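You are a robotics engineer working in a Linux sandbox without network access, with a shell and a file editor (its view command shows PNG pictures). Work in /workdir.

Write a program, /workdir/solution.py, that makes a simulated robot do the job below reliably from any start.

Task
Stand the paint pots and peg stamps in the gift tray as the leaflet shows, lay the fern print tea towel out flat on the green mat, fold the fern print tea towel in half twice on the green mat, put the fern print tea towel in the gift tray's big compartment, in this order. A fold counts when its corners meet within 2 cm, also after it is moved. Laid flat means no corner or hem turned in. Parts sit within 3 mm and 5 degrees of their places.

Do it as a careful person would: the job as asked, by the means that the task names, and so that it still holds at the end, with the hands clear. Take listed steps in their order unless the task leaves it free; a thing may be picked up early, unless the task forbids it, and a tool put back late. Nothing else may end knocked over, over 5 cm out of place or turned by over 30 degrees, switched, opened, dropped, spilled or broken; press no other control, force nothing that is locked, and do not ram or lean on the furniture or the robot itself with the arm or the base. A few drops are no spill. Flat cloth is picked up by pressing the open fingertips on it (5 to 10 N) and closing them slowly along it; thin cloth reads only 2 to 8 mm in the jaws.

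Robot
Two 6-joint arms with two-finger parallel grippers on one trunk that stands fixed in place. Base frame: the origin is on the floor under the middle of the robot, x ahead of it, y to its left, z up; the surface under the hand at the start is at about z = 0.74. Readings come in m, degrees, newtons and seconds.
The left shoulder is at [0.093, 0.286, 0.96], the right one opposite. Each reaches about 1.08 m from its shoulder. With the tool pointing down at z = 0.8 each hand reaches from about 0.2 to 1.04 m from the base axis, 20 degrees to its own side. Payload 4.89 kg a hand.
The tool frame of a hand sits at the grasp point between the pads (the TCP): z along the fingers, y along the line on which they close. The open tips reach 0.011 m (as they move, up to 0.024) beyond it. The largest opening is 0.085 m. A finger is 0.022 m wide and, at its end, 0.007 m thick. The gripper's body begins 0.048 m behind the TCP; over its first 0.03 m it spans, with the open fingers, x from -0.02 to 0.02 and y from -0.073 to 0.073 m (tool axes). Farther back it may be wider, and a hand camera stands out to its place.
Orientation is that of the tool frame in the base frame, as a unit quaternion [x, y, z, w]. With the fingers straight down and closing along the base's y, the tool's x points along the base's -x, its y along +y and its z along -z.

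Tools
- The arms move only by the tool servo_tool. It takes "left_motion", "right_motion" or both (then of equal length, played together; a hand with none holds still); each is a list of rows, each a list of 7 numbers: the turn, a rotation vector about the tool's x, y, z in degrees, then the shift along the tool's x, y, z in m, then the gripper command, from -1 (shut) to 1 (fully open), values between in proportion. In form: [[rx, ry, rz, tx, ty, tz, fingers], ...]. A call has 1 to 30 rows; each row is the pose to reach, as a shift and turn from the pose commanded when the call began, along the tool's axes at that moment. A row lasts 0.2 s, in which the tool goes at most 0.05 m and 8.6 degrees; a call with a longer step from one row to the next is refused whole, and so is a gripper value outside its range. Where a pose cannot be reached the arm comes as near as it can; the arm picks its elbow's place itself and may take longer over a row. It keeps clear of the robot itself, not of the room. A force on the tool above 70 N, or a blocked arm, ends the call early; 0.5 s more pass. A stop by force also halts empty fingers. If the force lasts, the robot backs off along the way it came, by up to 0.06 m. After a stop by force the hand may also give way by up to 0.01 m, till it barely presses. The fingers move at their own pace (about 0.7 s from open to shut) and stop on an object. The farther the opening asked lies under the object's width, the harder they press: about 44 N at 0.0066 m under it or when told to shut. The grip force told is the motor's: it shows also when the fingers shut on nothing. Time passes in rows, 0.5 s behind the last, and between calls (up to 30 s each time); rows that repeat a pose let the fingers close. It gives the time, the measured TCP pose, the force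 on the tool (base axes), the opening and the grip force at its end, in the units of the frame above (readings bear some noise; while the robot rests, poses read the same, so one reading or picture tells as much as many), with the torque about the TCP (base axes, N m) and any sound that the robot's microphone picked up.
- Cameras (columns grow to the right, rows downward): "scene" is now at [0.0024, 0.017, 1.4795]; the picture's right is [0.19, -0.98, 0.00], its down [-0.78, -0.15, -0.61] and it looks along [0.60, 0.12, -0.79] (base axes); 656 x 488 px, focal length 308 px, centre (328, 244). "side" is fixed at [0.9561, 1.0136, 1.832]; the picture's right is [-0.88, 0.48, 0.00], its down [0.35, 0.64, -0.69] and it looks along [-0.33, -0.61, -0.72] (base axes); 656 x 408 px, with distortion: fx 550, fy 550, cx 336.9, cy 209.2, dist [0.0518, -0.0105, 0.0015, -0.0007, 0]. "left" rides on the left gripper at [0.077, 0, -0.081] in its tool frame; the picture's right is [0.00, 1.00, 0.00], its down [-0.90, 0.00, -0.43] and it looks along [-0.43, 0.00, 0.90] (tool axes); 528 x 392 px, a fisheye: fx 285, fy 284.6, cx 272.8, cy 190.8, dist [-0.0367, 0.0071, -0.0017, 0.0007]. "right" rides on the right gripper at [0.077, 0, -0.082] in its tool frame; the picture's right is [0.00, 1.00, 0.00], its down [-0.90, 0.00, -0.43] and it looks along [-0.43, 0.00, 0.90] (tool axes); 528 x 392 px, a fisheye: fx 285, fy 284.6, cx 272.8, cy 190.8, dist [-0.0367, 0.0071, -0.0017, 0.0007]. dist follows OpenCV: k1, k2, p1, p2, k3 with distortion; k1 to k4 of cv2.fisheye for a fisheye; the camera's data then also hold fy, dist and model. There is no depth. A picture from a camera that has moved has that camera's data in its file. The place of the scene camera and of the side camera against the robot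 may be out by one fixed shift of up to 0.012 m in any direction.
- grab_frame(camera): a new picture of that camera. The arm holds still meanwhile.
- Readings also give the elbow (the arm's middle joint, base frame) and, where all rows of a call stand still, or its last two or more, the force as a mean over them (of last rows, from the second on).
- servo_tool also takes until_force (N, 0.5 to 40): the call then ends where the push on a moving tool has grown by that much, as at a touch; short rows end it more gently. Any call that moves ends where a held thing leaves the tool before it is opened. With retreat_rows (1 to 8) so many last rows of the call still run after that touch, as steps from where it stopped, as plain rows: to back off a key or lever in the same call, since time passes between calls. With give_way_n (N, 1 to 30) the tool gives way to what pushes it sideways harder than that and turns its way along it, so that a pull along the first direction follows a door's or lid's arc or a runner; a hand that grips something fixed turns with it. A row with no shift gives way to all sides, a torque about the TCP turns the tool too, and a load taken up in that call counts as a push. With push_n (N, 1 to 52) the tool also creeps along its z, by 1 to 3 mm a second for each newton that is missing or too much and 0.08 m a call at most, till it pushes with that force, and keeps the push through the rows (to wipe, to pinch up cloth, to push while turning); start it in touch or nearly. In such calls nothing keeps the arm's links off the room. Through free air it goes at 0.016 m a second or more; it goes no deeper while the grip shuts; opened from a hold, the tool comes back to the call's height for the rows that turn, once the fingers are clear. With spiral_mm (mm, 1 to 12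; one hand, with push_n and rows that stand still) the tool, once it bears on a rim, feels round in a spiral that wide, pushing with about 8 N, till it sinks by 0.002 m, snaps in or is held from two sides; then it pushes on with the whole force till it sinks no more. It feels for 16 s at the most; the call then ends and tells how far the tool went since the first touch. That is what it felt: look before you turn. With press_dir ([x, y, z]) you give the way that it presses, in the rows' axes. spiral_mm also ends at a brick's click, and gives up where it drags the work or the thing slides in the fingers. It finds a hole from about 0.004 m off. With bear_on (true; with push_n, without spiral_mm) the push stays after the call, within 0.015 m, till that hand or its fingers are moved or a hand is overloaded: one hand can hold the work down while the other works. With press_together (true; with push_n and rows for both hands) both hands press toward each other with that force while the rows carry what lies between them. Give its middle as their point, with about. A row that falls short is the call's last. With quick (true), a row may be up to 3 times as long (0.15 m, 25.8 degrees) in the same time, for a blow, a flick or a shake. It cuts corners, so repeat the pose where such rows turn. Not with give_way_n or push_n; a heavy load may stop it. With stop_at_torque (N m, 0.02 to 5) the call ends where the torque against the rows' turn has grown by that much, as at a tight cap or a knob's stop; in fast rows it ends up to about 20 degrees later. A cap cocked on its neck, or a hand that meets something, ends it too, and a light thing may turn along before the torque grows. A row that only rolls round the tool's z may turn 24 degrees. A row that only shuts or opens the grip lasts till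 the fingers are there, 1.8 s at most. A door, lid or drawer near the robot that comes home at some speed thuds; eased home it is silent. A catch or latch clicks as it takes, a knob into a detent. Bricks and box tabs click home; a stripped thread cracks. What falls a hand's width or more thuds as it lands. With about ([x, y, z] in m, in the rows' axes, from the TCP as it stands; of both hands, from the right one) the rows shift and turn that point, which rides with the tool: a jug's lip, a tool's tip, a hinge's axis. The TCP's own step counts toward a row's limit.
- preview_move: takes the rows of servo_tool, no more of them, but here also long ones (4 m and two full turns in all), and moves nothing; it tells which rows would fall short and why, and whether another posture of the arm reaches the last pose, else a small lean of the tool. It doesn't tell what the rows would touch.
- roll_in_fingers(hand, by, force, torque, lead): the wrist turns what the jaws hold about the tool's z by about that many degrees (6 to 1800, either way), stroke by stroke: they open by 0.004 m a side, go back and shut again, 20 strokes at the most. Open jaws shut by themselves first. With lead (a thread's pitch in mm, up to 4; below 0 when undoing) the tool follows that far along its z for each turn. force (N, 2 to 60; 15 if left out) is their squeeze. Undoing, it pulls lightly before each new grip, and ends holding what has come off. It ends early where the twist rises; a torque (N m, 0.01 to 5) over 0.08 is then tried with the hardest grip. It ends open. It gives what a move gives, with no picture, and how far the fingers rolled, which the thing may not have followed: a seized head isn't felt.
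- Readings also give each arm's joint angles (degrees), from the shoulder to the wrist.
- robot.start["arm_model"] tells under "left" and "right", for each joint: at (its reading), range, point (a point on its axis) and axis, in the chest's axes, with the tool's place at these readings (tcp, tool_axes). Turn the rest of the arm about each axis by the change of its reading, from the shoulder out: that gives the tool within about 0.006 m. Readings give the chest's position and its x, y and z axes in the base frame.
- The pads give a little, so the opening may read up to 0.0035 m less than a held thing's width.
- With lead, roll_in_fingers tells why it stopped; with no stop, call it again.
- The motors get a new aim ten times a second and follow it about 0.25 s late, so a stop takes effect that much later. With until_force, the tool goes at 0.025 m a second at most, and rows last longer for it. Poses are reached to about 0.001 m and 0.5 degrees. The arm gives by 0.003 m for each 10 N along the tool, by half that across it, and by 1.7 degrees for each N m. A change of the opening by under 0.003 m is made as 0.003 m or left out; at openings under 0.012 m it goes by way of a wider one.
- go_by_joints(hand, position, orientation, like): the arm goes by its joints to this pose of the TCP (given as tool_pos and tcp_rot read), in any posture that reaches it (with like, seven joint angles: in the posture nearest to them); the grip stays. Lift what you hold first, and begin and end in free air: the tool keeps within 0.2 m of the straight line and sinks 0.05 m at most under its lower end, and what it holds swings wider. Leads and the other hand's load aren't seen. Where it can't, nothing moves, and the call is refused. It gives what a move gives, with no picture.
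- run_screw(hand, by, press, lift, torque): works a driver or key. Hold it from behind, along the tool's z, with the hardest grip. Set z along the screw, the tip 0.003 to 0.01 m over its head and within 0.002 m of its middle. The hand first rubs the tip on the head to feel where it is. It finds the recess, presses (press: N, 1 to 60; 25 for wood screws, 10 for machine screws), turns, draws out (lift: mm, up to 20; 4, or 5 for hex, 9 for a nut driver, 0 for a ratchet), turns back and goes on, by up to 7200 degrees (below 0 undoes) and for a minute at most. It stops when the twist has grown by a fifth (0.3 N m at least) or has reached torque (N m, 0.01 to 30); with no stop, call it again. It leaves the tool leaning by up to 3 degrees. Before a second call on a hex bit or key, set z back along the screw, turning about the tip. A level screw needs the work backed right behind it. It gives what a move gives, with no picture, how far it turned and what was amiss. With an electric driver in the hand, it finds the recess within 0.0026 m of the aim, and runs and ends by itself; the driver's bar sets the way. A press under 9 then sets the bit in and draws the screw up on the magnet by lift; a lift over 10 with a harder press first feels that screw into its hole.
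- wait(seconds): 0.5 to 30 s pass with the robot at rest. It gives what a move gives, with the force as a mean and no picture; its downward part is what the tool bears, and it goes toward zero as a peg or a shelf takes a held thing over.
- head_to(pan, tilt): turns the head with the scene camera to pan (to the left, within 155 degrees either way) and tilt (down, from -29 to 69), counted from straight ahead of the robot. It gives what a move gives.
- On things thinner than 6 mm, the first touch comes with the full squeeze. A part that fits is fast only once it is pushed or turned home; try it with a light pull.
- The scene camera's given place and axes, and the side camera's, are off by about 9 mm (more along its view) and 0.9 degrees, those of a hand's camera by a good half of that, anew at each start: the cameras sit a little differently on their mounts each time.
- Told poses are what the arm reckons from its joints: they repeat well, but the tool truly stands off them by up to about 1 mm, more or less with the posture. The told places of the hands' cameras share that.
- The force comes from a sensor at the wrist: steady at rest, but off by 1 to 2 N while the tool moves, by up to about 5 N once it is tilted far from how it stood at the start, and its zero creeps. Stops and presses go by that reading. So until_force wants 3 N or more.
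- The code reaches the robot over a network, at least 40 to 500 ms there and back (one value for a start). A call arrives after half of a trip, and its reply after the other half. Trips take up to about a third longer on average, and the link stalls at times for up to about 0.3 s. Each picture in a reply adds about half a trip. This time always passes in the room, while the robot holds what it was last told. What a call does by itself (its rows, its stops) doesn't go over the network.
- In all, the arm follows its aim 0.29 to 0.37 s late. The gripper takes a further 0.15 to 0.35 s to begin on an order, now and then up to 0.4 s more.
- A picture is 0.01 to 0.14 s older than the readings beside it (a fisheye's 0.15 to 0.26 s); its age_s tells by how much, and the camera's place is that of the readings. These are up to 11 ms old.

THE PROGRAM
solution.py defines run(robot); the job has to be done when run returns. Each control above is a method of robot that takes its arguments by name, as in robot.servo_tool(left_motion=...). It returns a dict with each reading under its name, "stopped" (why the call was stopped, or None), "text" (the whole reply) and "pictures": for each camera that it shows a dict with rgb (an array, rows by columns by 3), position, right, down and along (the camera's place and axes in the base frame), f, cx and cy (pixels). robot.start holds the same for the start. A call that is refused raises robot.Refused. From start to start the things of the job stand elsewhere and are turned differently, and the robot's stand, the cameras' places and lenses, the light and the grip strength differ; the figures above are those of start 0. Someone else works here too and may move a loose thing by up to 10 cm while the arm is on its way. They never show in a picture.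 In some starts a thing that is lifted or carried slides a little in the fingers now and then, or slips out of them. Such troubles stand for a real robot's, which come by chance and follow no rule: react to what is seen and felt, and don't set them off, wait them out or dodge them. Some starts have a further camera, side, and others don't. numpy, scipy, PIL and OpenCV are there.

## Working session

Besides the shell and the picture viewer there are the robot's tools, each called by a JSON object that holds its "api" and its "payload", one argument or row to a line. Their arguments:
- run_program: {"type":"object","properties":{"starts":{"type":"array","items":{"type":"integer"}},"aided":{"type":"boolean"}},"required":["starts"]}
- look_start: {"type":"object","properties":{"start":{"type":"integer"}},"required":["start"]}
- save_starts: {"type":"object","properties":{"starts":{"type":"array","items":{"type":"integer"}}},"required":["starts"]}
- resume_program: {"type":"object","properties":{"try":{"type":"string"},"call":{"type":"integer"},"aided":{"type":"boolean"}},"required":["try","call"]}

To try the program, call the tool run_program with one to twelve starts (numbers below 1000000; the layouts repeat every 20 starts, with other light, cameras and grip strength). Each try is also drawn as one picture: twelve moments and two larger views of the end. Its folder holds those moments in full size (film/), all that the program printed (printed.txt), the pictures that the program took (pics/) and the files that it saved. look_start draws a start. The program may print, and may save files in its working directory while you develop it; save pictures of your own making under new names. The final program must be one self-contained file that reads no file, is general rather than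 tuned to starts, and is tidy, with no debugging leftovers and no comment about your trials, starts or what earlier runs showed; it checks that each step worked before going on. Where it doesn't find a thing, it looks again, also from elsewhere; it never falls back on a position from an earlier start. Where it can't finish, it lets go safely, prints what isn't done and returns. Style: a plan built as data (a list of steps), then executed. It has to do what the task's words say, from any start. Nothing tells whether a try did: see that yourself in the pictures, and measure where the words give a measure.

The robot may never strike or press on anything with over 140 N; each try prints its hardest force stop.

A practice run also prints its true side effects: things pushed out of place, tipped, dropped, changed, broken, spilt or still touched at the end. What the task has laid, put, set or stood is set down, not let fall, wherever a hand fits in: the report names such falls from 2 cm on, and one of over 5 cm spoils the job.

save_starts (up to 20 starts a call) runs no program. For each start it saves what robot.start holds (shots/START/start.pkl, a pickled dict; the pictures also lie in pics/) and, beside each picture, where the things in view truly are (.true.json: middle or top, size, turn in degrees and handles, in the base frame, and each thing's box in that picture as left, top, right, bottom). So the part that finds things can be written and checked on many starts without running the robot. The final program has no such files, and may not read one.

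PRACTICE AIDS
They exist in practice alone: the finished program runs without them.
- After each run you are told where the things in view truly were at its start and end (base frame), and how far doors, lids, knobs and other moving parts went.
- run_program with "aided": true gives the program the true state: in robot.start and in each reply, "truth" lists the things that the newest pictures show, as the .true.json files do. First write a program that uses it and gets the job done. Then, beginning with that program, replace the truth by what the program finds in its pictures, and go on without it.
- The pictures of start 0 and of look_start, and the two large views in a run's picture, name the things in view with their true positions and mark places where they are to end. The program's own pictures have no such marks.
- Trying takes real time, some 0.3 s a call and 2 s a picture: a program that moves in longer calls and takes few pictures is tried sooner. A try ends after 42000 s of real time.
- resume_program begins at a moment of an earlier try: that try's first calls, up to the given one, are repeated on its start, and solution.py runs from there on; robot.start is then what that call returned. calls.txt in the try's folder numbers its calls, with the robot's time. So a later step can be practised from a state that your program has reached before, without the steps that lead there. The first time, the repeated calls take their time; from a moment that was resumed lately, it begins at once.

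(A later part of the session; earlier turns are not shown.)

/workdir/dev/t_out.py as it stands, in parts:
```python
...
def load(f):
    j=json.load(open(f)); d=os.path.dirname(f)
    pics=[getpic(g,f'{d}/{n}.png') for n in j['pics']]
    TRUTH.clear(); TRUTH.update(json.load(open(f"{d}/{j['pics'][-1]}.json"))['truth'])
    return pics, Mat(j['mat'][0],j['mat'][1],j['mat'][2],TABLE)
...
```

```bash
cd /workdir; cat src/h_pack.py
```

```text
# ---------------------------------------------------------------- standing the parts in the tray

BITE = 0.02  # how far the fingertips reach down a standing part
LEANS = (-50.0, 40.0)  # the tool's pitch before and after it turns a part over by a right angle
SIGHTING = 0.038  # how far beyond its hole a part is held while the hole is measured
SKIM = 0.016  # how far a carried part clears what is under it
SWEEP = (("right", (0.02, -0.4), (0.04, -0.27)), ("right", (0.04, -0.1), (0.02, 0.04)),
         ("left", (0.04, 0.12), (0.02, 0.26)), ("left", (0.04, 0.4), (0.02, 0.54)),
         ("right", (-0.1, -0.5), (0.1, -0.52)), ("right", (-0.1, -0.2), (0.12, -0.18)))


def cheapest_path(chart, cost, start, goal):
    """The cheapest way over a chart, as a smooth line of closely spaced points."""
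    cells = np.arange(cost.size).reshape(cost.shape)
    pairs = [(cells[:, :-1], cells[:, 1:], 1.0), (cells[:-1], cells[1:], 1.0),
             (cells[:-1, :-1], cells[1:, 1:], 1.414), (cells[:-1, 1:], cells[1:, :-1], 1.414)]
    first, second = (np.concatenate([pair[k].ravel() for pair in pairs]) for k in (0, 1))
    lengths = np.concatenate([np.full(pair[0].size, pair[2]) for pair in pairs])
    graph = coo_matrix((lengths * (cost.flat[first] + cost.flat[second]), (first, second)), (cost.size,) * 2)
    following = csgraph.dijkstra(graph, False, chart.lookup(cells, goal), return_predecessors=True)[1]
    path = [chart.lookup(cells, start)]
    while following[path[-1]] >= 0:
        path.append(following[path[-1]])
    points = np.r_[[start] * 6, chart.points.reshape(-1, 2)[path[1:-1]], [goal] * 6]
    return ndimage.gaussian_filter1d(points, 1.3, axis=0, mode="nearest")


class Packer:
    """Gets the parts upright, hands them from the right hand to the left by way of the mat, and seats them."""

    def __init__(self, bench):
        self.bench, self.rig = bench, bench.rig
        self.chart = self.covered = self.relay = None

    def levels(self, spot):
        """The (height, depth in a hole) that a part may rest at, at a spot; none off the table."""
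        mat, tray = self.bench.mat, self.bench.tray
        ahead, aside = mat.local(spot)
        if not -0.23 < ahead < 0.26 or abs(aside) > 0.7:
            return []
        if (np.abs(tray.local(spot)) < tray.half).all():
            on_insert = tray.local(spot)[1] > 0.03
            return [(INSERT_TOP, 0.0), (TRAY_FLOOR, INSERT_TOP - TRAY_FLOOR)] if on_insert else [(TRAY_FLOOR, 0.0)]
        return [(TABLE, 0.0)] + [(TABLE + BOARD, 0.0)] * int(aside < 0.01 - mat.half[1])

    def notice(self, pictures):
        """Notes the loose parts that the pictures show, and gives their names."""
        bench, seen = self.bench, []
        for name in PARTS:
            if name not in bench.packed:
                taken = [bench.loose[n].centre[:2] for n in seen] + [bench.tray.hole(n) for n in bench.packed]
                part = sight_part(name, pictures, lambda spot: self.levels(spot) * all(distance(spot, t) > 0.024 for t in taken),
                                  bench.loose.get(name))
                if part is not None:
                    bench.loose[name] = part
                    seen.append(name)
        return seen

    def search(self, name):
        """Looks the table over, beginning where the part was last known."""
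        bench = self.bench
        last = bench.loose.pop(name, None)
        sweep = list(SWEEP)
        if last is not None:
            sweep.sort(key=lambda view: distance(bench.mat.point(np.mean(view[1:], axis=0)), last.centre[:2]))
        for hand, *spots in sweep:
            if name in self.notice([bench.look(hand, bench.mat.point(spot)) for spot in spots]):
                return
        raise Trouble(f"the {name} isn't to be seen")

    def find_tray(self):
        bench, pictures = self.bench, []
        for spot in ((0.0, 0.42), (0.06, 0.52), (-0.08, 0.36)):
            pictures.append(bench.look("left", bench.mat.point(spot), 0.34))
            tray = sight_tray(pictures, bench.mat.point([0, 0.4]))
            if tray is not None:
                bench.tray = tray
                return
        raise Trouble("the tray isn't to be seen")

    def obstacles(self, but):
        """(middle, radius) of the other parts."""
        bench = self.bench
        circles = [(p.centre[:2], p.radius + 0.009 * p.lying) for n, p in bench.loose.items() if n != but]
        return circles + [(bench.tray.hole(n), PARTS[n][0][0]) for n in bench.packed if n != but]

    def finger_room(self, name, spot, yaw):
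        """The least gap between the other parts and the fingers, opened round this part."""
        inner = PARTS[name][0][0] + 0.009
        gaps = [0.012]
        for middle, radius in self.obstacles(name):
            along, across = np.abs((middle - spot) @ turn("z", yaw)[:2, :2])
            gaps.append(np.hypot(max(along - 0.011, 0), max(across - inner - 0.013, inner - across, 0)) - radius)
        return min(gaps)

    def approach(self, hand, name, spot, yaws, beyond=0.0):
        """The (yaw, pitch) with most room for fingers and arm at a spot, or None; far out, the fingers have to lean."""
        def merit(yaw):
            places = at(spot, TABLE + 0.03), at(spot, CRUISE), at(spot + beyond * direction(yaw), CRUISE)
            room = min(self.rig.room(hand, place, tool(yaw, pitch)) for place in places)
            return self.finger_room(name, spot, yaw) - 2e-5 * abs(yaw) - (room < 4)

        for pitch in (0.0, 12.0, 24.0):
            best = max(yaws, key=merit)
            if merit(best) > -0.5:
                return best, pitch
        return None

    def grasp(self, hand, part):
        if part.lying:
            yaws = [y for y in (wrap(heading(part.axis)), wrap(heading(-part.axis))) if abs(y) < 120]
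        else:
            yaws = range(-90, 91, 10)
        return self.approach(hand, part.name, part.centre[:2], yaws)

    def hover(self, hand, name):
        """Brings the hand over the part and measures it from there: (part, yaw, pitch), or None if it isn't as it was."""
        bench, rig = self.bench, self.rig
        for _ in range(4):
            known = bench.loose[name]
            grasp = self.grasp(hand, known)
            if grasp is None:
                raise Trouble(f"the {name} is out of reach")
            bench.travel(hand, at(known.centre, known.centre[2] + known.rise + 0.055), tool(*grasp), 2 * known.radius + 0.018)
            picture = rig.picture(hand)
            if name not in self.notice([picture]):
                self.search(name)
                return None
            part = bench.loose[name]
            if part.lying != known.lying:
                return None
            turned = abs(wrap(heading(part.axis) - grasp[0], 180)) if part.lying else 0
            if distance(part.centre, known.centre) < 0.014 and turned < 15 and (
                    self.finger_room(name, part.centre[:2], grasp[0]) > 0.002 or self.grasp(hand, part) == grasp):
                return top_end(part, picture), *grasp
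        return None

    def take(self, hand, part, place, axes):
        """Comes in along the fingers, grips the part and checks that it is held."""
        rig = self.rig
        back = np.clip((rig.aim[hand][0][2] - place[2]) / -axes[2, 2], 0.04, 0.08)
        if rig.go(hand, (place - back * axes[:, 2], axes), (place,), step=0.02, rest=1):
            raise Trouble(f"the way to the {part.name} is blocked")
        rig.grip(hand, 2 * part.radius - 0.006)
        if rig.width(hand) < 2 * part.radius - 0.0045:
            raise Trouble(f"the fingers missed the {part.name}")

    def heights(self, name):
        """Per cell of the chart, how high a carried part has to be to clear what is there."""
        bench, points = self.bench, self.chart.points
        heights = np.where(bench.mat.local(points)[..., 1] < 0.04 - bench.mat.half[1], BOARD, 0.0)
        heights[(np.abs(bench.tray.local(points)) < bench.tray.half + 0.04).all(-1)] = TRAY_RIM - TABLE
        for middle, radius in self.obstacles(name):
            heights[np.linalg.norm(points - middle, axis=-1) < radius + 0.036] = BOARD + POT[1]
        heights[ndimage.distance_transform_edt(~self.covered) * self.chart.cell < 0.03] = 0.075
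        return heights

    def carry(self, hand, part, goal, axes, foot):
        """Carries the part low round what is in the way; foot is the TCP's height with the part on the table."""
        rig, (start, start_axes) = self.rig, self.rig.aim[hand]
        heights = self.heights(part.name)
        brink = np.maximum(np.abs(self.bench.mat.local(self.chart.points)[..., 0]) - 0.13, 0)
        path = cheapest_path(self.chart, 1 + 100 * heights + 1500 * brink ** 2, start[:2], goal)
        levels = ndimage.maximum_filter1d(self.chart.lookup(heights, path), 5)
        steps = np.r_[0, np.cumsum(np.linalg.norm(np.diff(path, axis=0), axis=1))]
        levels = (levels - 1.2 * np.abs(steps[:, None] - steps)).max(1) + foot + SKIM
        picks = np.searchsorted(steps, np.linspace(0, steps[-1], 2 + int(steps[-1] / 0.025))[1:-1]).tolist() + [-1]
        poses = [(at(path[k], levels[k]), between(start_axes, axes, (n + 1) / len(picks))) for n, k in enumerate(picks)]
        self.bench.make_way(hand, goal)
        self.still_held(hand, part, rig.go(hand, (at(start, max(levels[0], start[2] + SKIM)),), *poses, rest=1))

    def still_held(self, hand, part, stopped):
        """Checks the hold after a move, and notes where to look for the part."""
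        self.bench.loose[part.name] = Part(part.name, at(self.rig.pose(hand)[0], TABLE + part.height / 2))
        if stopped or self.rig.width(hand) < 2 * part.radius - 0.003:
            raise Trouble(f"the {part.name} didn't get there")

    def lower(self, hand, z, force=4.0):
        """Lowers the hand gently till what it holds touches, at most to z; tells whether it touched."""
        return bool(self.rig.go(hand, (at(self.rig.aim[hand][0], z),), step=0.0025, until_force=force))

    def release(self, hand, part):
        rig = self.rig
        rig.grip(hand, 2 * part.radius + 0.016)
        place, axes = rig.aim[hand]
        rig.go(hand, (place - 0.05 * axes[:, 2],), step=0.025)

    def survey(self, name):
        """Maps what the towel covers, and keeps a bare spot on the mat where the hands pass parts on."""
        bench = self.bench
        chart = self.chart = Chart(bench.mat.centre, np.array([0.25, 0.75]), 0.008)
        local = bench.mat.local(chart.points)
        on_mat = (np.abs(local) < bench.mat.half - 0.01).all(-1)
        picture = bench.look("left", bench.mat.point([0.05, 0.04]), 0.34)
        seen = chart.view(picture, picture.clear.astype(np.float32), TABLE) > 0.99
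        covered = on_mat & seen & ~is_mat(chart.view(picture, smooth(picture, 1.5), TABLE))
        self.covered = closed(largest(opened(covered, 1)), 3)
        room = ndimage.distance_transform_edt(~self.covered & (seen | ~on_mat)) * chart.cell
        for middle, radius in self.obstacles(name):
            room = np.minimum(room, np.linalg.norm(chart.points - middle, axis=-1) - radius)
        if self.relay is not None and chart.lookup(room, self.relay) > 0.07:
            return
        merit = np.minimum(room, 0.11) - 0.15 * np.linalg.norm(local - [-0.08, 0.12], axis=-1)
        merit[(np.abs(local) > bench.mat.half - [0.08, 0.11]).any(-1)] = -1
        for index in np.argsort(-merit.ravel())[:1000:5]:
            self.relay = chart.points.reshape(-1, 2)[index]
            if all(self.rig.room(h, at(self.relay, CRUISE), tool()) > 12 for h in HANDS):
                return
        raise Trouble("there is no free spot on the mat")

    def righting_yaw(self):
        """The way a part has to lie at the relay spot for the left hand to turn it over."""
        def merit(yaw):
            poses = [(at(self.relay, z), tool(yaw, pitch)) for pitch in LEANS for z in (TABLE + 0.03, TABLE + 0.1)]
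            return min([22] + [self.rig.room("left", place - 0.06 * axes[:, 2], axes) for place, axes in poses]) - 0.1 * yaw

        return max((0, 15, 30, 45, 60), key=merit)

    def pick_up(self, hand, part, yaw, pitch=0.0):
        """Takes a part from above; gives the TCP's height with the part's underside on the table."""
        foot = TABLE + tip_reach(2 * part.radius) + (0.0115 if part.lying else part.height - BITE)
        yaw += wrap(heading(part.axis) - yaw, 180) * part.lying
        self.take(hand, part, at(part.centre, foot + part.centre[2] - part.rise - TABLE), tool(yaw, pitch))
        return foot

    def put_by(self, hand, part, axes, foot):
        """Sets the held part down on the relay spot."""
        self.carry(hand, part, self.relay, axes, foot)
        self.lower(hand, TABLE + 0.027)
        self.release(hand, part)
        axis = at(direction(yaw_of(axes)), 0.0) if part.lying else UP
        self.bench.loose[part.name] = Part(part.name, at(self.relay, TABLE + part.rise), axis)

    def pass_on(self, hand, part, yaw, pitch):
        """Moves a part to the relay spot; a lying one is laid ready to be turned over."""
        foot = self.pick_up(hand, part, yaw, pitch)
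        self.put_by(hand, part, tool(self.righting_yaw() if part.lying else yaw, pitch), foot)

    def turn_over(self, part):
        """Takes a part aslant and turns it by a right angle: a lying one upright, an upturned one on its side."""
        rig, yaw = self.rig, self.righting_yaw()
        yaw += wrap(heading(part.axis) - yaw, 180) * part.lying
        first, last = (tool(yaw, pitch) for pitch in LEANS[::-1 if part.axis[:2] @ direction(yaw) < -0.5 else 1])
        turning = last @ first.T
        toward_hand = -unit(at(first[:, 2], 0.0))
        offset = 0.011 * toward_hand + 0.008 * UP if part.lying else 0.008 * toward_hand + 0.011 * UP
        after = Part(part.name, at(part.centre, TABLE), turning @ part.axis)
        place = after.centre + after.rise * UP + turning @ offset
        rig.go("left", (part.centre + offset - 0.075 * first[:, 2] + 0.02 * UP, first))
        self.take("left", part, part.centre + offset, first)
        stopped = rig.go("left", (part.centre + offset + 0.022 * UP,), (place + 0.016 * UP, last), rest=1)
        self.still_held("left", part, stopped)
        self.lower("left", place[2] - 0.006)
        self.release("left", part)
        rig.rise("left", TABLE + 0.11)
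        self.bench.loose[part.name] = after.shifted([0, 0, after.rise, 0])

    def has_slid(self, part, foot, picture):
        """Whether the picture shows the held part well below where it was gripped."""
        votes, middle = colour_votes(picture, part.name), self.rig.pose("left")[0] - (foot - TABLE - part.rise) * UP
        return max(np.arange(0, 0.02, 0.003), key=lambda z: cover(Part(part.name, middle - z * UP), picture, votes)[0]) > 0.01

    def sight_hole(self, part, axes, foot):
        """Carries the part to just beside its hole and measures the hole from there; None if either isn't as it was."""
        bench, name = self.bench, part.name
        for _ in range(3):
            self.carry("left", part, bench.tray.hole(name) + SIGHTING * direction(yaw_of(axes)), axes, foot)
            picture = self.rig.picture("left")
            tray, shares = fit_tray(bench.tray, picture, [n for n in HOLES if n not in bench.packed])
            if self.has_slid(part, foot, picture) or shares.get(name, 0) < 0.3 or np.median(list(shares.values())) < 0.2:
                break
            moved, bench.tray = distance(tray.hole(name), bench.tray.hole(name)), tray
            if moved < 0.008:
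                return tray.hole(name)
        return None

    def feel_in(self, part, hole, seat):
        """Lowers the part into its hole and tells whether it went home; on the rim, the torque shows the way on."""
        rig, lever, height = self.rig, (TRAY_FLOOR - seat) * UP, seat + 0.02
        for _ in range(6):
            stopped = rig.go("left", (at(hole, rig.aim["left"][0][2]),)) or rig.poise("left", at(hole, height + 0.006))
            self.still_held("left", part, stopped)
            idle = rig.torque("left", lever)
            self.lower("left", seat - 0.005)
            height = rig.pose("left")[0][2]
            if height > seat + 0.007:
                rig.go("left", (None,), rest=2, push_n=6)
                hole = hole + 0.0012 * unit(np.cross(rig.torque("left", lever) - idle, UP))[:2]
                if rig.pose("left")[0][2] < height - 0.002:
                    self.lower("left", seat - 0.005)
            if rig.pose("left")[0][2] < seat + 0.007:
                return True
            rig.rise("left", height + 0.006)
        return False

    def insert(self, part, yaw):
        """Takes a standing part with the left hand and seats it in its hole; tells whether it sits there."""
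        bench, rig, name = self.bench, self.rig, part.name
        seating = self.approach("left", name, bench.tray.hole(name), [yaw, *range(-90, 91, 15)], SIGHTING)
        if seating is None:
            raise Trouble(f"the {name}'s hole is out of reach")
        foot = self.pick_up("left", part, yaw, seating[1])
        hole = self.sight_hole(part, tool(*seating), foot)
        if hole is None or not self.feel_in(part, hole, foot + TRAY_FLOOR - TABLE):
            self.put_by("left", part, tool(yaw, seating[1]), foot + 0.008)
            self.find_tray()
            return False
        self.release("left", part)
        bench.loose[name] = self.seated(name)
        rig.go("left", (at(hole + 0.015 * direction(seating[0]), TRAY_FLOOR + part.height + 0.06),), rest=1)
        return self.is_seated(name, rig.picture("left"))

    def seated(self, name):
        return Part(name, at(self.bench.tray.hole(name), TRAY_FLOOR + PARTS[name][0][1] / 2), UP, INSERT_TOP - TRAY_FLOOR)

    def is_seated(self, name, picture):
        part, share = fit_edges(self.seated(name), [picture])
        score, area = cover(part, picture, colour_votes(picture, name))
        return share > 0.45 and score > 0.1 * area and distance(part.centre, self.seated(name).centre) < 0.003

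    def advance(self, name):
        """Does the next thing that the part needs; tells whether it is in its hole now."""
        bench = self.bench
        if name not in bench.loose:
            self.search(name)
        known = bench.loose[name]
        hand = "left" if bench.mat.local(known.centre)[1] > -0.1 and self.grasp("left", known) else "right"
        sight = self.hover(hand, name)
        if sight is None:
            return False
        part, yaw, pitch = sight
        upright = part.axis[2] > 0.5
        if upright and part.sunk and distance(part.centre[:2], bench.tray.hole(name)) < 0.004:
            return True
        if hand == "left" and upright and not pitch and (np.abs(bench.tray.local(part.centre)) > bench.tray.half).any():
            return self.insert(part, yaw)
        askew = part.lying and abs(wrap(heading(part.axis) - self.righting_yaw(), 180)) > 15
        if hand == "left" and distance(part.centre[:2], self.relay) < 0.03 and not askew:
            self.turn_over(part)
        else:
            self.pass_on(hand, part, yaw, pitch)
        return False

    def pack(self, name):
        """Stands one part in its hole."""
        bench = self.bench
        if bench.tray is None:
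            self.find_tray()
        self.survey(name)
        for _ in range(16):
            try:
                if self.advance(name):
                    bench.packed.append(name)
                    del bench.loose[name]
                    return
            except Trouble as trouble:
                print(f"{trouble}; looking again")
                bench.let_go()
                self.survey(name)
                self.search(name)
        raise Trouble(f"the {name} isn't in its hole")

    def find_packed(self):
        """Finds the tray anew by the parts that stand in it, and gives their places."""
        bench = self.bench

        def levels(spot):
            return [(TRAY_FLOOR, INSERT_TOP - TRAY_FLOOR)] * (distance(spot, insert) < 0.22)

        def misfit(pose):
            return np.concatenate([Tray(pose[:2], np.degrees(pose[2])).hole(name) - spot for name, spot in spots.items()])

        insert = bench.tray.point([0, 0.095])
        for height, aside in ((0.18, 0.0), (0.26, -0.05), (0.26, 0.05)):
            picture = bench.look("left", insert + [0, aside], height)
            parts = [sight_part(name, [picture], levels, self.seated(name)) for name in bench.packed]
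            spots = {part.name: part.centre[:2] for part in parts if part is not None and not part.lying}
            if len(spots) > 3:
                pose = least_squares(misfit, [*bench.tray.centre, np.radians(bench.tray.yaw)], loss="soft_l1", f_scale=0.001).x
                if np.median(np.abs(misfit(pose))) < 0.002:
                    bench.tray = Tray(pose[:2], np.degrees(pose[2]))
                    return spots
        raise Trouble("the parts in the tray aren't to be seen")

    def review(self):
        """Makes sure that all parts sit in their holes, and sets right those that don't."""
        bench = self.bench
        spots = self.find_packed()
        for name in list(bench.packed):
            hole = bench.tray.hole(name)
            if (name not in spots or distance(spots[name], hole) > 0.003) and not self.is_seated(name, bench.look("left", hole, 0.13)):
                bench.packed.remove(name)
                bench.loose[name] = self.seated(name)
        for name in HOLES:
            if name not in bench.packed:
                self.pack(name)
```

```bash
cd /workdir; head -8 runs/086_start124/printed.txt; grep -n -v grab_frame runs/086_start124/calls.txt | sed -n '48,75p' | cut -c1-160; grep -c grab runs/086_start124/calls.txt; awk '/grab_frame/{n++; if ($2>120 && $2<175) print n, $0}' runs/086_start124/calls.txt; ls runs/086_start124/pics | grep png | sed -n '25,50p' | tr '\n' ' '
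```

```text
Done at 14 s: find the mat and the tray.
the teal pot didn't get there; looking again
Done at 104 s: stand the teal pot in its hole.
Done at 156 s: stand the yellow pot in its hole.
the way to the pink pot is blocked; looking again
the way to the pink pot is blocked; looking again
the way to the pink pot is blocked; looking again
the way to the pink pot is blocked; looking again
69:69 127.5 s servo_tool
70:70 128.6 s servo_tool
71:71 132.5 s servo_tool
72:72 136.2 s servo_tool
74:74 138.3 s servo_tool
75:75 140.4 s servo_tool
76:76 144.3 s servo_tool
78:78 145.5 s servo_tool
79:79 146.8 s servo_tool
80:80 149.0 s servo_tool
81:81 150.3 s servo_tool
82:82 152.0 s servo_tool
83:83 153.5 s servo_tool
84:84 154.6 s servo_tool
85:85 155.6 s servo_tool
87:87 159.1 s servo_tool
89:89 162.9 s servo_tool
91:91 168.0 s servo_tool
93:93 171.9 s servo_tool
94:94 172.8 s servo_tool
95:95 173.9 s servo_tool
97:97 175.7 s servo_tool
99:99 177.1 s servo_tool
101:101 181.1 s servo_tool
103:103 183.3 s servo_tool
104:104 184.4 s servo_tool
106:106 185.8 s servo_tool
108:108 187.2 s servo_tool
740
22 73 136.3 s grab_frame
23 77 144.4 s grab_frame
24 86 155.7 s grab_frame
25 88 159.2 s grab_frame
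26 90 163.1 s grab_frame
27 92 168.1 s grab_frame
28 96 174.0 s grab_frame
080_right.png 092_left.png 097_left.png 1000_right.png 1003_left.png 1005_right.png 1007_right.png 1009_right.png 1012_left.png 1014_right.png 1016_right.png 1018_right.png 1021_left.png 1023_right.png 1025_right.png 1027_left.png 1030_right.png 1033_left.png 1035_right.png 1037_right.png 1039_right.png 1042_left.png 1044_right.png 1046_right.png 1048_right.png 1051_left.png 
```

```bash
cd /workdir; ls runs/086_start124/pics | grep png | sort -n | sed -n '27,38p' | tr '\n' ' '; cat dev/mont.py; cat dev/lib.py | head -30; cd runs/086_start124/pics; python ../../../dev/mont.py ../../../dev/m.png 3 1 $(ls | grep png | sort -n | sed -n '29,34p')
```

```text
097_left.png 107_left.png 110_left.png 112_right.png 115_right.png 119_left.png 121_right.png 124_right.png 126_right.png 129_left.png 131_right.png 134_right.png import sys
from PIL import Image, ImageDraw
out=sys.argv[1]; cols=int(sys.argv[2]); sc=float(sys.argv[3]); fs=sys.argv[4:]
ims=[Image.open(f).convert('RGB') for f in fs]
ims=[i.resize((int(i.width*sc),int(i.height*sc)),Image.LANCZOS) for i in ims]
w=max(i.width for i in ims); h=max(i.height for i in ims)
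W=Image.new('RGB',(w*cols,h*((len(ims)+cols-1)//cols)))
for j,im in enumerate(ims):
    ImageDraw.Draw(im).text((3,3),fs[j].split('/')[-1],fill=(255,255,0))
    W.paste(im,(w*(j%cols),h*(j//cols)))
W.save(out)
import sys, json, glob, pickle, time
sys.path.insert(0,'/workdir/dev')
from PIL import Image
def load_src(names, g):
    for n in names: exec(compile(open(f'/workdir/src/{n}.py').read(), n, 'exec'), g)
import numpy as np
def raw(f):
    c=json.load(open(f.replace('.png','.json'))); c['rgb']=np.array(Image.open(f).convert('RGB')); return c
def getpic(g,f,mount=None,bal=None):
    d=raw(f); p=g['Picture'](d,mount if mount is not None else (np.array(d['mount']) if 'mount' in d else None),bal if bal is not None else (np.array(d['balance']) if 'balance' in d else None))
    if 'tcp' in d: p.hide_gripper(np.array(d['tcp']),np.array(d['tcp_axes']),d['width'])
    return p
```

View /workdir/dev/m.png

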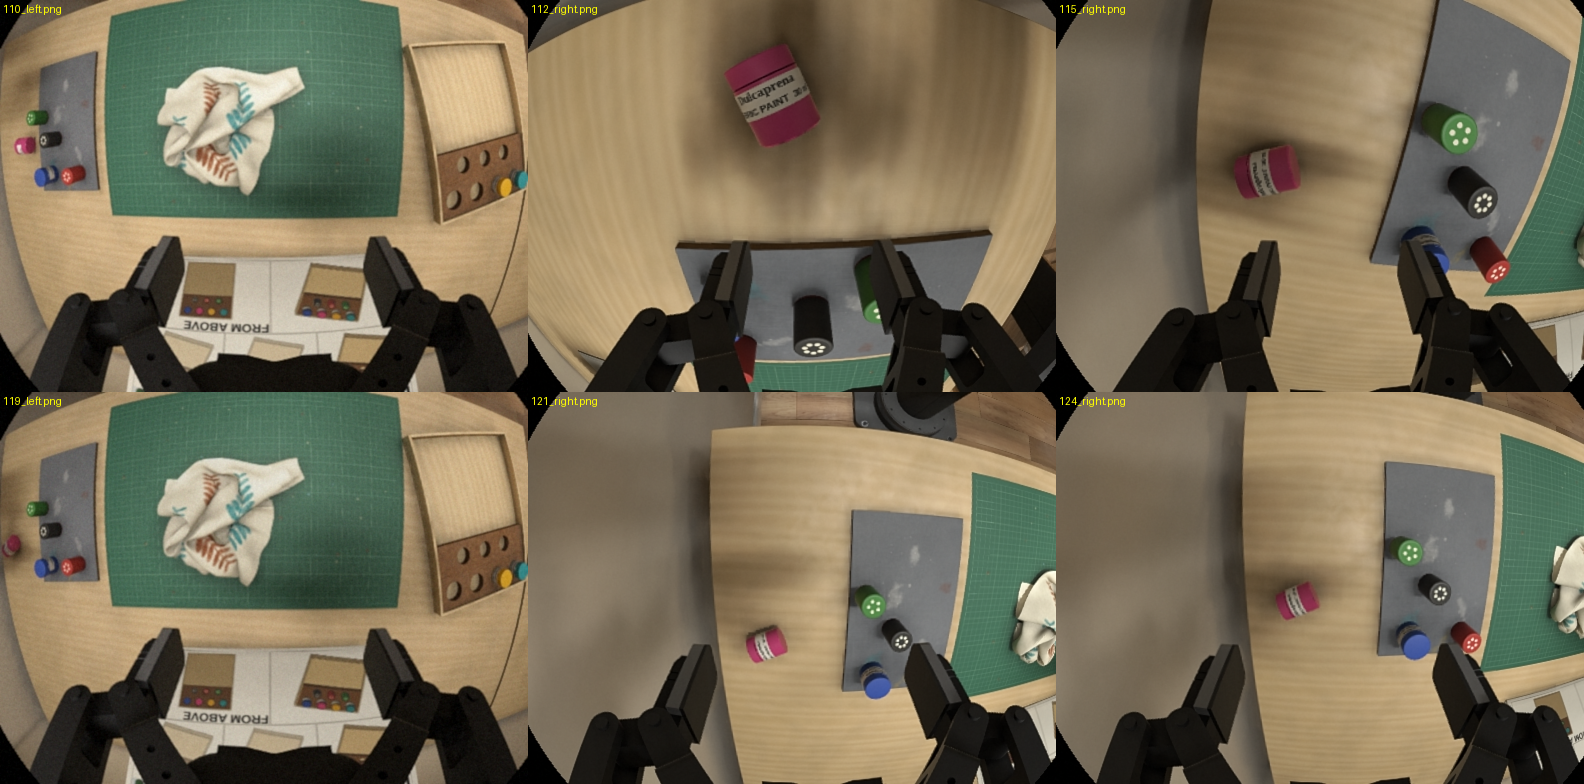

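```bash
cd /workdir/runs/086_start124; for n in 112 115 121 124 126 131 134 136 138 140; do f=$(ls pics/${n}_*.json 2>/dev/null); [ -n "$f" ] && python -c "
import json,sys,numpy as np
j=json.load(open('$f')); r=j['right']; print('$f', j['position'], 'yaw', round(np.degrees(np.arctan2(-r[0], r[1]))), j['along'])"; done; sed -n '86,112p' calls.txt | tr '\n' ';'; ls film; python ../../dev/mont.py ../../dev/m.png 2 1 film/$(ls film | sed -n 3p) film/$(ls film | sed -n 5p) pics/126_right.png pics/000_scene.png
```

```text
pics/112_right.json [0.6095, -0.4887, 0.9093] yaw 88 [0.0132, 0.4306, -0.9024]
pics/115_right.json [0.5428, -0.4377, 0.9686] yaw 10 [0.4149, 0.075, -0.9068]
pics/121_right.json [0.464, -0.4291, 1.0939] yaw 0 [0.2357, -0.0003, -0.9718]
pics/124_right.json [0.5259, -0.4348, 1.0949] yaw 0 [0.2357, -0.0004, -0.9718]
pics/126_right.json [0.529, -0.4146, 1.0879] yaw -6 [0.2508, -0.0326, -0.9675]
pics/131_right.json [0.4647, -0.4295, 1.094] yaw 0 [0.2319, 0.0008, -0.9728]
pics/134_right.json [0.5208, -0.4351, 1.0951] yaw 0 [0.2319, 0.0003, -0.9727]
pics/136_right.json [0.5237, -0.4155, 1.0885] yaw -5 [0.2522, -0.0341, -0.967]
86 155.7 s grab_frame;87 159.1 s servo_tool;88 159.2 s grab_frame;89 162.9 s servo_tool;90 163.1 s grab_frame;91 168.0 s servo_tool;92 168.1 s grab_frame;93 171.9 s servo_tool;94 172.8 s servo_tool;95 173.9 s servo_tool;96 174.0 s grab_frame;97 175.7 s servo_tool;98 175.8 s grab_frame;99 177.1 s servo_tool;100 177.2 s grab_frame;101 181.1 s servo_tool;102 181.2 s grab_frame;103 183.3 s servo_tool;104 184.4 s servo_tool;105 184.5 s grab_frame;106 185.8 s servo_tool;107 185.9 s grab_frame;108 187.2 s servo_tool;109 187.3 s grab_frame;110 191.4 s servo_tool;111 191.6 s grab_frame;112 194.6 s servo_tool;00_0s.png
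01_51s.png
02_112s.png
03_219s.png
04_338s.png
05_518s.png
06_713s.png
07_881s.png
08_1090s.png
09_1489s.png
10_1834s.png
11_2253s.png
```

View /workdir/dev/m.png

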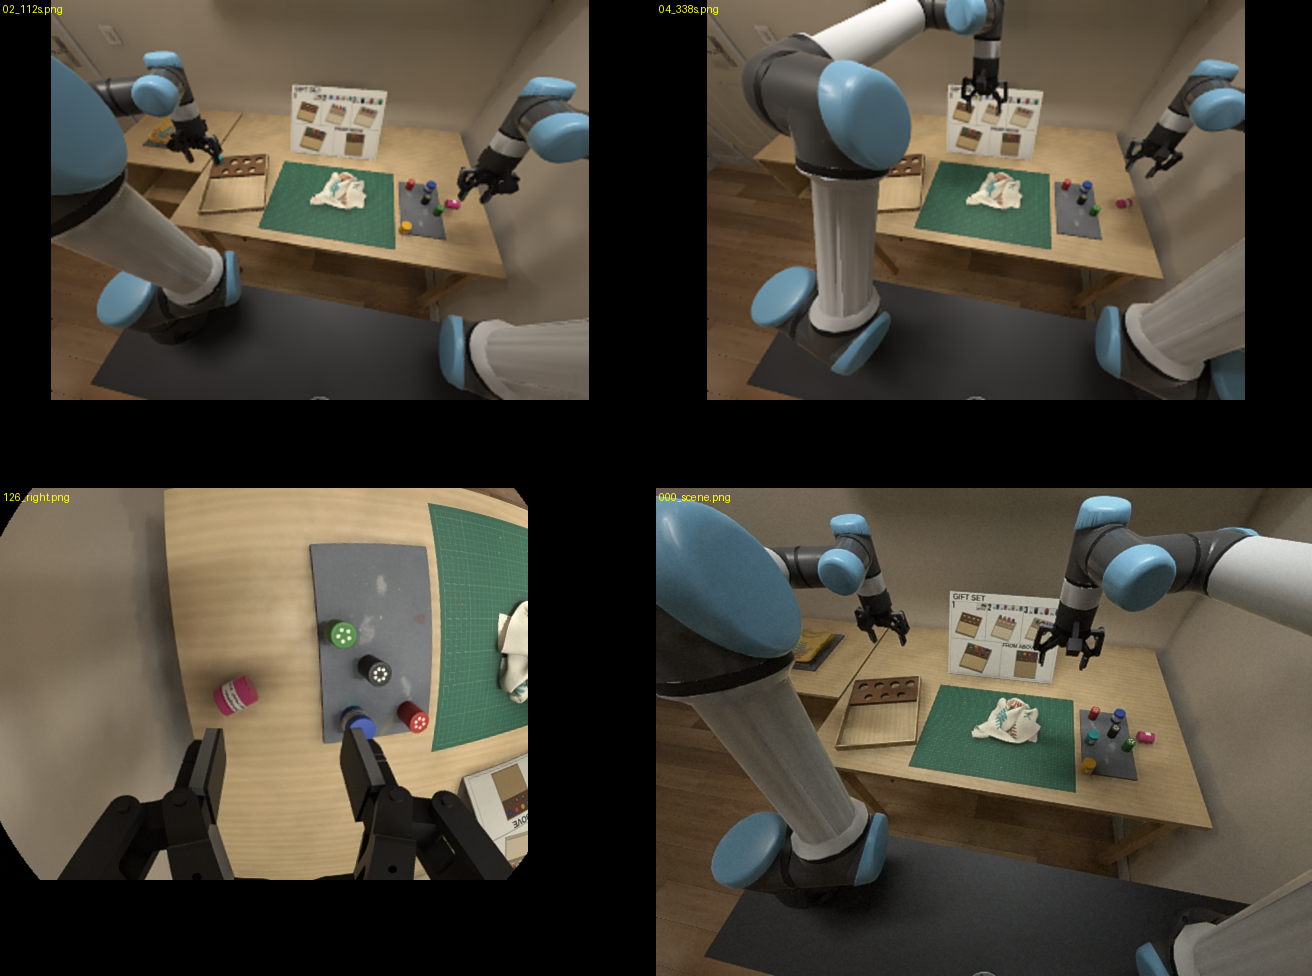

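```bash
cd /workdir; cat src/i_towel.py; sed -n '/^class Picture/,/def hide_gripper/p' src/b_camera.py | head -40; sed -n '/^class Chart/,/^def /p' src/d_mat.py
```

```text
# ---------------------------------------------------------------- seeing the towel

LONG, SHORT = 0.434, 0.295  # the towel's sides
FERN_PITCH = np.array([LONG / 4, SHORT / 2])  # the print has two rows of four ferns
PACE = 0.002  # spacing of an outline's points
MARGIN = 0.04  # from the mat to the table's front edge


def is_white(colour):
    red, green, blue = np.moveaxis(colour, -1, 0)
    return (red > 0.88 * green) & (red < 1.14 * green) & (blue > 0.82 * green) & (blue < 1.08 * green)


def towel_at_tray(picture, tray, mat):
    """The points of the largest white patch in or beside the tray, and how deep each lies inside its edge."""
    chart = Chart(tray.point(COMPARTMENT), 0.3, 0.002)
    colour = chart.view(picture, smooth(picture), TRAY_FLOOR + 0.004)
    in_tray = (np.abs(tray.local(chart.points)) < tray.half + 0.01).all(-1)
    ahead = mat.local(chart.points)[..., 0]
    white = is_white(colour) & (colour[..., 1] > np.percentile(colour[in_tray, 1], 30)) & (in_tray | (np.abs(ahead) < mat.half[0] + 0.02))
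    patch = ndimage.binary_fill_holes(closed(largest(opened(white, 2)), 6))
    return chart.points[patch], ndimage.distance_transform_edt(patch)[patch] * chart.cell


def towel_mask(picture, chart, mat):
    """Where a picture shows the towel on a chart of the table top, and where it shows anything at all."""
    colour = chart.view(picture, smooth(picture, 0.6), TABLE)
    seen = chart.view(picture, picture.clear.astype(np.float32), TABLE) > 0.99
    red, green, blue = np.moveaxis(colour, -1, 0)
    on_mat = (np.abs(mat.local(chart.points)) < mat.half - 0.003).all(-1)
    bare = is_mat(colour) & (blue < 0.885 * green)
    level = np.median(green[bare & on_mat & seen]) if (bare & on_mat & seen).any() else 80.0
    white = is_white(colour) & (green > 0.95 * level)
    teal = (red < 0.9 * green) & (blue > 0.885 * green) & (green > 0.8 * level)
    brown = (red > 1.1 * green) & (red < 1.8 * green) & (blue + 0.36 * red > 1.21 * green) & (blue < 0.9 * green) & (green > 0.6 * level)
    cloth = np.where(on_mat, ~bare & (colour.max(-1) > 0.4 * level), white | teal | brown) & seen
    beyond = -mat.half[0] - MARGIN - mat.local(chart.points)[..., :1]
    at_edge = chart.lookup(ndimage.binary_dilation(cloth | ~seen, iterations=3), chart.points + (beyond + 0.005) * direction(mat.yaw))
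    cloth &= (beyond[..., 0] < 0) | at_edge
    labels, count = ndimage.label(opened(closed(opened(cloth, 1), 1), 2))
    pieces = 1 + np.flatnonzero(ndimage.sum(white & on_mat, labels, 1 + np.arange(count)) * chart.cell ** 2 > 0.001)
    return ndimage.binary_fill_holes(np.isin(labels, pieces)), seen


def resample(ring):
    """A closed line with its points evenly spaced."""
    ring = np.r_[ring, ring[:1]]
    steps = np.r_[0, np.cumsum(np.linalg.norm(np.diff(ring[:, :2], axis=0), axis=1))]
    marks = np.linspace(0, steps[-1], int(steps[-1] / PACE), endpoint=False)
    return np.stack([np.interp(marks, steps, column) for column in ring.T], -1)


def fit_line(points):
    """Middle, direction (from the first point to the last) and scatter of the line through points."""
    middle = points.mean(0)
    way = np.linalg.svd(points - middle, full_matrices=False)[2][0]
    way = way * np.sign(way @ (points[-1] - points[0]) + 1e-12)
    return middle, way, float(np.std((points - middle) @ left_of(way)))


def crossing(line, other):
    """Where two lines, each given by a point and a direction, meet."""
    return line[0] + line[1] * ((other[0] - line[0]) @ left_of(other[1])) / (line[1] @ left_of(other[1]))


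def side_lengths(polygon):
    return np.sort(np.linalg.norm(polygon - np.roll(polygon, 1, 0), axis=1))


def signed_depth(mask):
    """How many cells each cell lies inside a mask's edge; below zero outside."""
    depth = ndimage.distance_transform_edt(mask) - ndimage.distance_transform_edt(~mask)
    return depth - 0.5 * np.sign(depth)


class Corner:
    """A bend of the outline: its tip, the ways along both edges, and how unlike a bare corner of the towel it is."""

    def __init__(self, outline, index):
        arcs = [outline.arc(index + way * 4, index + way * 20) for way in (1, -1)]
        (first, ahead, scatter), (second, behind, other_scatter) = (fit_line(arc[:, :2]) for arc in arcs)
        self.angle = (heading(behind) - heading(ahead)) % 360
        self.inward = direction(heading(ahead) + self.angle / 2)
        self.tip = outline.points[index]
        if 25 < self.angle < 155:
            self.tip = crossing((first, ahead), (second, behind))
        self.height = max(float(np.mean(arc[:, 2])) for arc in arcs)
        self.flaw = (abs(self.angle - 90) / 15 + max(self.height - 0.003, 0) / 0.008 + max(scatter, other_scatter) / 0.002
                     + max(distance(self.tip, outline.points[index]) - 0.004, 0) / 0.005)


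class Outline:
    """The towel's outline from above, anticlockwise, with the height of the edge from its shift between views."""

    def __init__(self, pictures, mat, nearer=0.0):
        chart = self.chart = Chart(mat.point([-nearer / 2, 0.0]), mat.half + [0.028 + nearer / 2, 0.07], 0.0012)
        masks, seen = (np.array(layers) for layers in zip(*(towel_mask(p, chart, mat) for p in pictures)))
        self.mask = ndimage.binary_fill_holes(largest(2 * masks.sum(0) >= np.maximum(seen.sum(0), 1)))
        if self.mask.sum() * chart.cell ** 2 < 0.004:
            raise Trouble("the towel isn't to be seen")
        ring = max(cv2.findContours(self.mask.astype(np.uint8), cv2.RETR_EXTERNAL, cv2.CHAIN_APPROX_NONE)[0], key=len)[::-1, 0]
        ring = resample(ndimage.gaussian_filter1d(chart.point(ring), 1.5, axis=0, mode="wrap"))
        tangents = np.roll(ring, -2, 0) - np.roll(ring, 2, 0)
        normals = tangents[:, ::-1] * [1, -1] / np.maximum(np.linalg.norm(tangents, axis=1, keepdims=True), 1e-9)
        cells = chart.index(ring)[:, ::-1].T
        shifts, slopes, weights = [], [], []
        for picture, mask, clear in zip(pictures, masks, seen):
            shifts.append(ndimage.map_coordinates(signed_depth(mask), cells, order=1, mode="nearest") * chart.cell)
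            slopes.append(((ring - picture.place[:2]) * normals).sum(1) / (picture.place[2] - TABLE))
            margin = chart.lookup(ndimage.distance_transform_edt(clear), ring) * chart.cell
            weights.append(margin > np.abs(shifts[-1]) + 0.004)
        shifts, slopes, weights = np.array(shifts), np.array(slopes), np.array(weights) + 1e-6
        shift, slope = (np.average(values, axis=0, weights=weights) for values in (shifts, slopes))
        moments = [ndimage.gaussian_filter1d((weights * (slopes - slope) * values).sum(0), 2, mode="wrap")
                   for values in (shifts - shift, slopes - slope)]
        heights = np.clip(moments[0] / (moments[1] + 0.003), 0, 0.06)
        ring = resample(np.c_[ring + normals * (shift - heights * slope)[:, None], heights])
        self.points, self.heights = ring[:, :2], ring[:, 2]
        self.area = cv2.contourArea(self.points.astype(np.float32))
        self.centre = chart.points[self.mask].mean(0)
        self.corners = self.find_corners()
        red, green, _ = np.moveaxis([chart.view(picture, smooth(picture, 0.6), TABLE + 0.005) for picture in pictures], -1, 0)
        inner, tint = np.array([ndimage.binary_erosion(mask, iterations=3) for mask in masks]), red / np.maximum(green, 1)
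        self.ferns = chart.points[2 * (inner & (np.abs(tint / np.median(tint[inner]) - 1) > 0.12)).sum(0) > inner.sum(0)]

    def arc(self, first, last):
        """The points from one index to another, with their heights."""
        indices = np.arange(first, last, 1 if last > first else -1) % len(self.points)
        return np.c_[self.points[indices], self.heights[indices]]

    def find_corners(self):
        """The convex bends, the most corner-like first."""
        ahead, behind = (np.roll(self.points, way, 0) - self.points for way in (-8, 8))
        bend = ahead[:, 0] * behind[:, 1] - ahead[:, 1] * behind[:, 0]
        angles = np.degrees(np.arctan2(bend, (ahead * behind).sum(1))) % 360
        peaks = np.flatnonzero((angles == ndimage.minimum_filter1d(angles, 13, mode="wrap")) & (angles < 150))
        return sorted((Corner(self, index) for index in peaks), key=lambda corner: corner.flaw)

    def frame(self):
        """The four points, anticlockwise, where the lines along the sides of a roughly rectangular outline meet."""
        box = cv2.boxPoints(cv2.minAreaRect(self.points.astype(np.float32))).astype(float)
        box = sorted(box, key=lambda point: heading(point - box.mean(0)))
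        lines = []
        for first, last in zip(box, np.roll(box, -1, 0)):
            along, inward = ((self.points - first) @ way for way in (unit(last - first), left_of(unit(last - first))))
            side = self.points[(np.abs(along / distance(first, last) - 0.5) < 0.42) & (inward < 0.04)]
            lines.append(fit_line(side if len(side) > 10 else np.array([first, last])))
        return np.array([crossing(lines[k - 1], lines[k]) for k in range(4)])

    def sides(self):
        """The lengths of the frame's sides, the shortest first."""
        return side_lengths(self.frame())

    def gap(self, point):
        return np.linalg.norm(self.points - point, axis=1).min()

    def gaps(self):
        """How far the outline stays from each point of the frame."""
        return np.array([self.gap(point) for point in self.frame()])

    def on_top(self, corner, end):
        """The share of the print that fits the grid of ferns, if the layer with a long hem from a corner to an end is uppermost."""
        side, bearing, shares = np.sign(corner.inward @ left_of(end - corner.tip)), heading(end - corner.tip), [0.0]
        bearing += np.clip(wrap(heading(corner.inward) - 45 * side - bearing), -10, 10) / 2
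        for along in (direction(bearing + slant) for slant in (-3, 0, 3)):
            local = (self.ferns - corner.tip) @ np.array([along, side * left_of(along)]).T
            local = local[((local > 0) & (local < [LONG, SHORT])).all(1)]
            if len(local):
                shares.append(np.mean(np.linalg.norm(local % FERN_PITCH - FERN_PITCH / 2, axis=1) < 0.04))
        return max(shares)

    def corner_near(self, point):
        return min(self.corners, key=lambda corner: distance(corner.tip, point))

    def shift(self, picture, spot, mat, moved=0.0, most=0.015):
        """How far the outline around a spot is off in a closer picture, beyond a known move; None if it doesn't fit."""
        spot = spot + moved
        chart = Chart(spot, 0.2, 0.001)
        mask, seen = towel_mask(picture, chart, mat)
        points = picture.on_plane(picture.project(at(self.points + moved, TABLE + self.heights)), TABLE)
        margin = ndimage.distance_transform_edt(np.pad(seen, 1))[1:-1, 1:-1] * chart.cell
        points = points[chart.lookup(margin, points) > 0.012]
        if len(points) < 20 or not mask.any():
            return None
        weights = np.exp(-np.linalg.norm(points - spot, axis=1) / 0.06)
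        depths = signed_depth(mask) * chart.cell

        def gaps(shift):
            return ndimage.map_coordinates(depths, chart.index(points + shift)[:, ::-1].T, order=1, mode="nearest")

        shift = least_squares(lambda s: np.r_[weights * gaps(s), 0.1 * s], np.zeros(2), x_scale=0.01, loss="soft_l1", f_scale=0.001).x
        return shift if np.average(np.abs(gaps(shift)), weights=weights) < 0.008 and np.linalg.norm(shift) < most else None


class Picture:
    """A picture with its camera model; mount corrects the told place (shift, turn; camera axes)."""

    def __init__(self, data, mount=None, balance=None):
        self.rgb = np.ascontiguousarray(data["rgb"][..., :3], np.uint8)
        self.told = np.array(data["position"], float), np.array([data["right"], data["down"], data["along"]], float).T
        self.focal = np.array([data["f"], data.get("fy", data["f"])], float)
        self.centre = np.array([data["cx"], data["cy"]], float)
        self.fisheye = np.array(data["dist"], float) if data.get("model") == "fisheye" else None
        self.clear = np.ones(self.rgb.shape[:2], bool)
        self.balance = np.ones(3) if balance is None else balance
        self.remount(np.zeros(6) if mount is None else mount)

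    def hide_gripper(self, tcp, axes, width):
class Chart:
    """A square grid on the table, on which pictures are seen from above."""

    def __init__(self, centre, half, cell):
        self.cell = cell
        self.origin = np.asarray(centre, float)[:2] - half
        columns, rows = np.ceil(2 * np.broadcast_to(half, 2) / cell).astype(int)
        self.points = self.point(np.stack(np.meshgrid(np.arange(columns), np.arange(rows)), -1))

    def point(self, cells):
        return self.origin + np.asarray(cells) * self.cell

    def index(self, points):
        return (np.asarray(points)[..., :2] - self.origin) / self.cell

    def view(self, picture, image, z):
        return picture.sample(image, picture.project(at(self.points, z)))

    def lookup(self, image, points):
        column, row = np.moveaxis(np.round(self.index(points)).astype(int), -1, 0)
        return image[np.clip(row, 0, image.shape[0] - 1), np.clip(column, 0, image.shape[1] - 1)]


def disc(radius):
```

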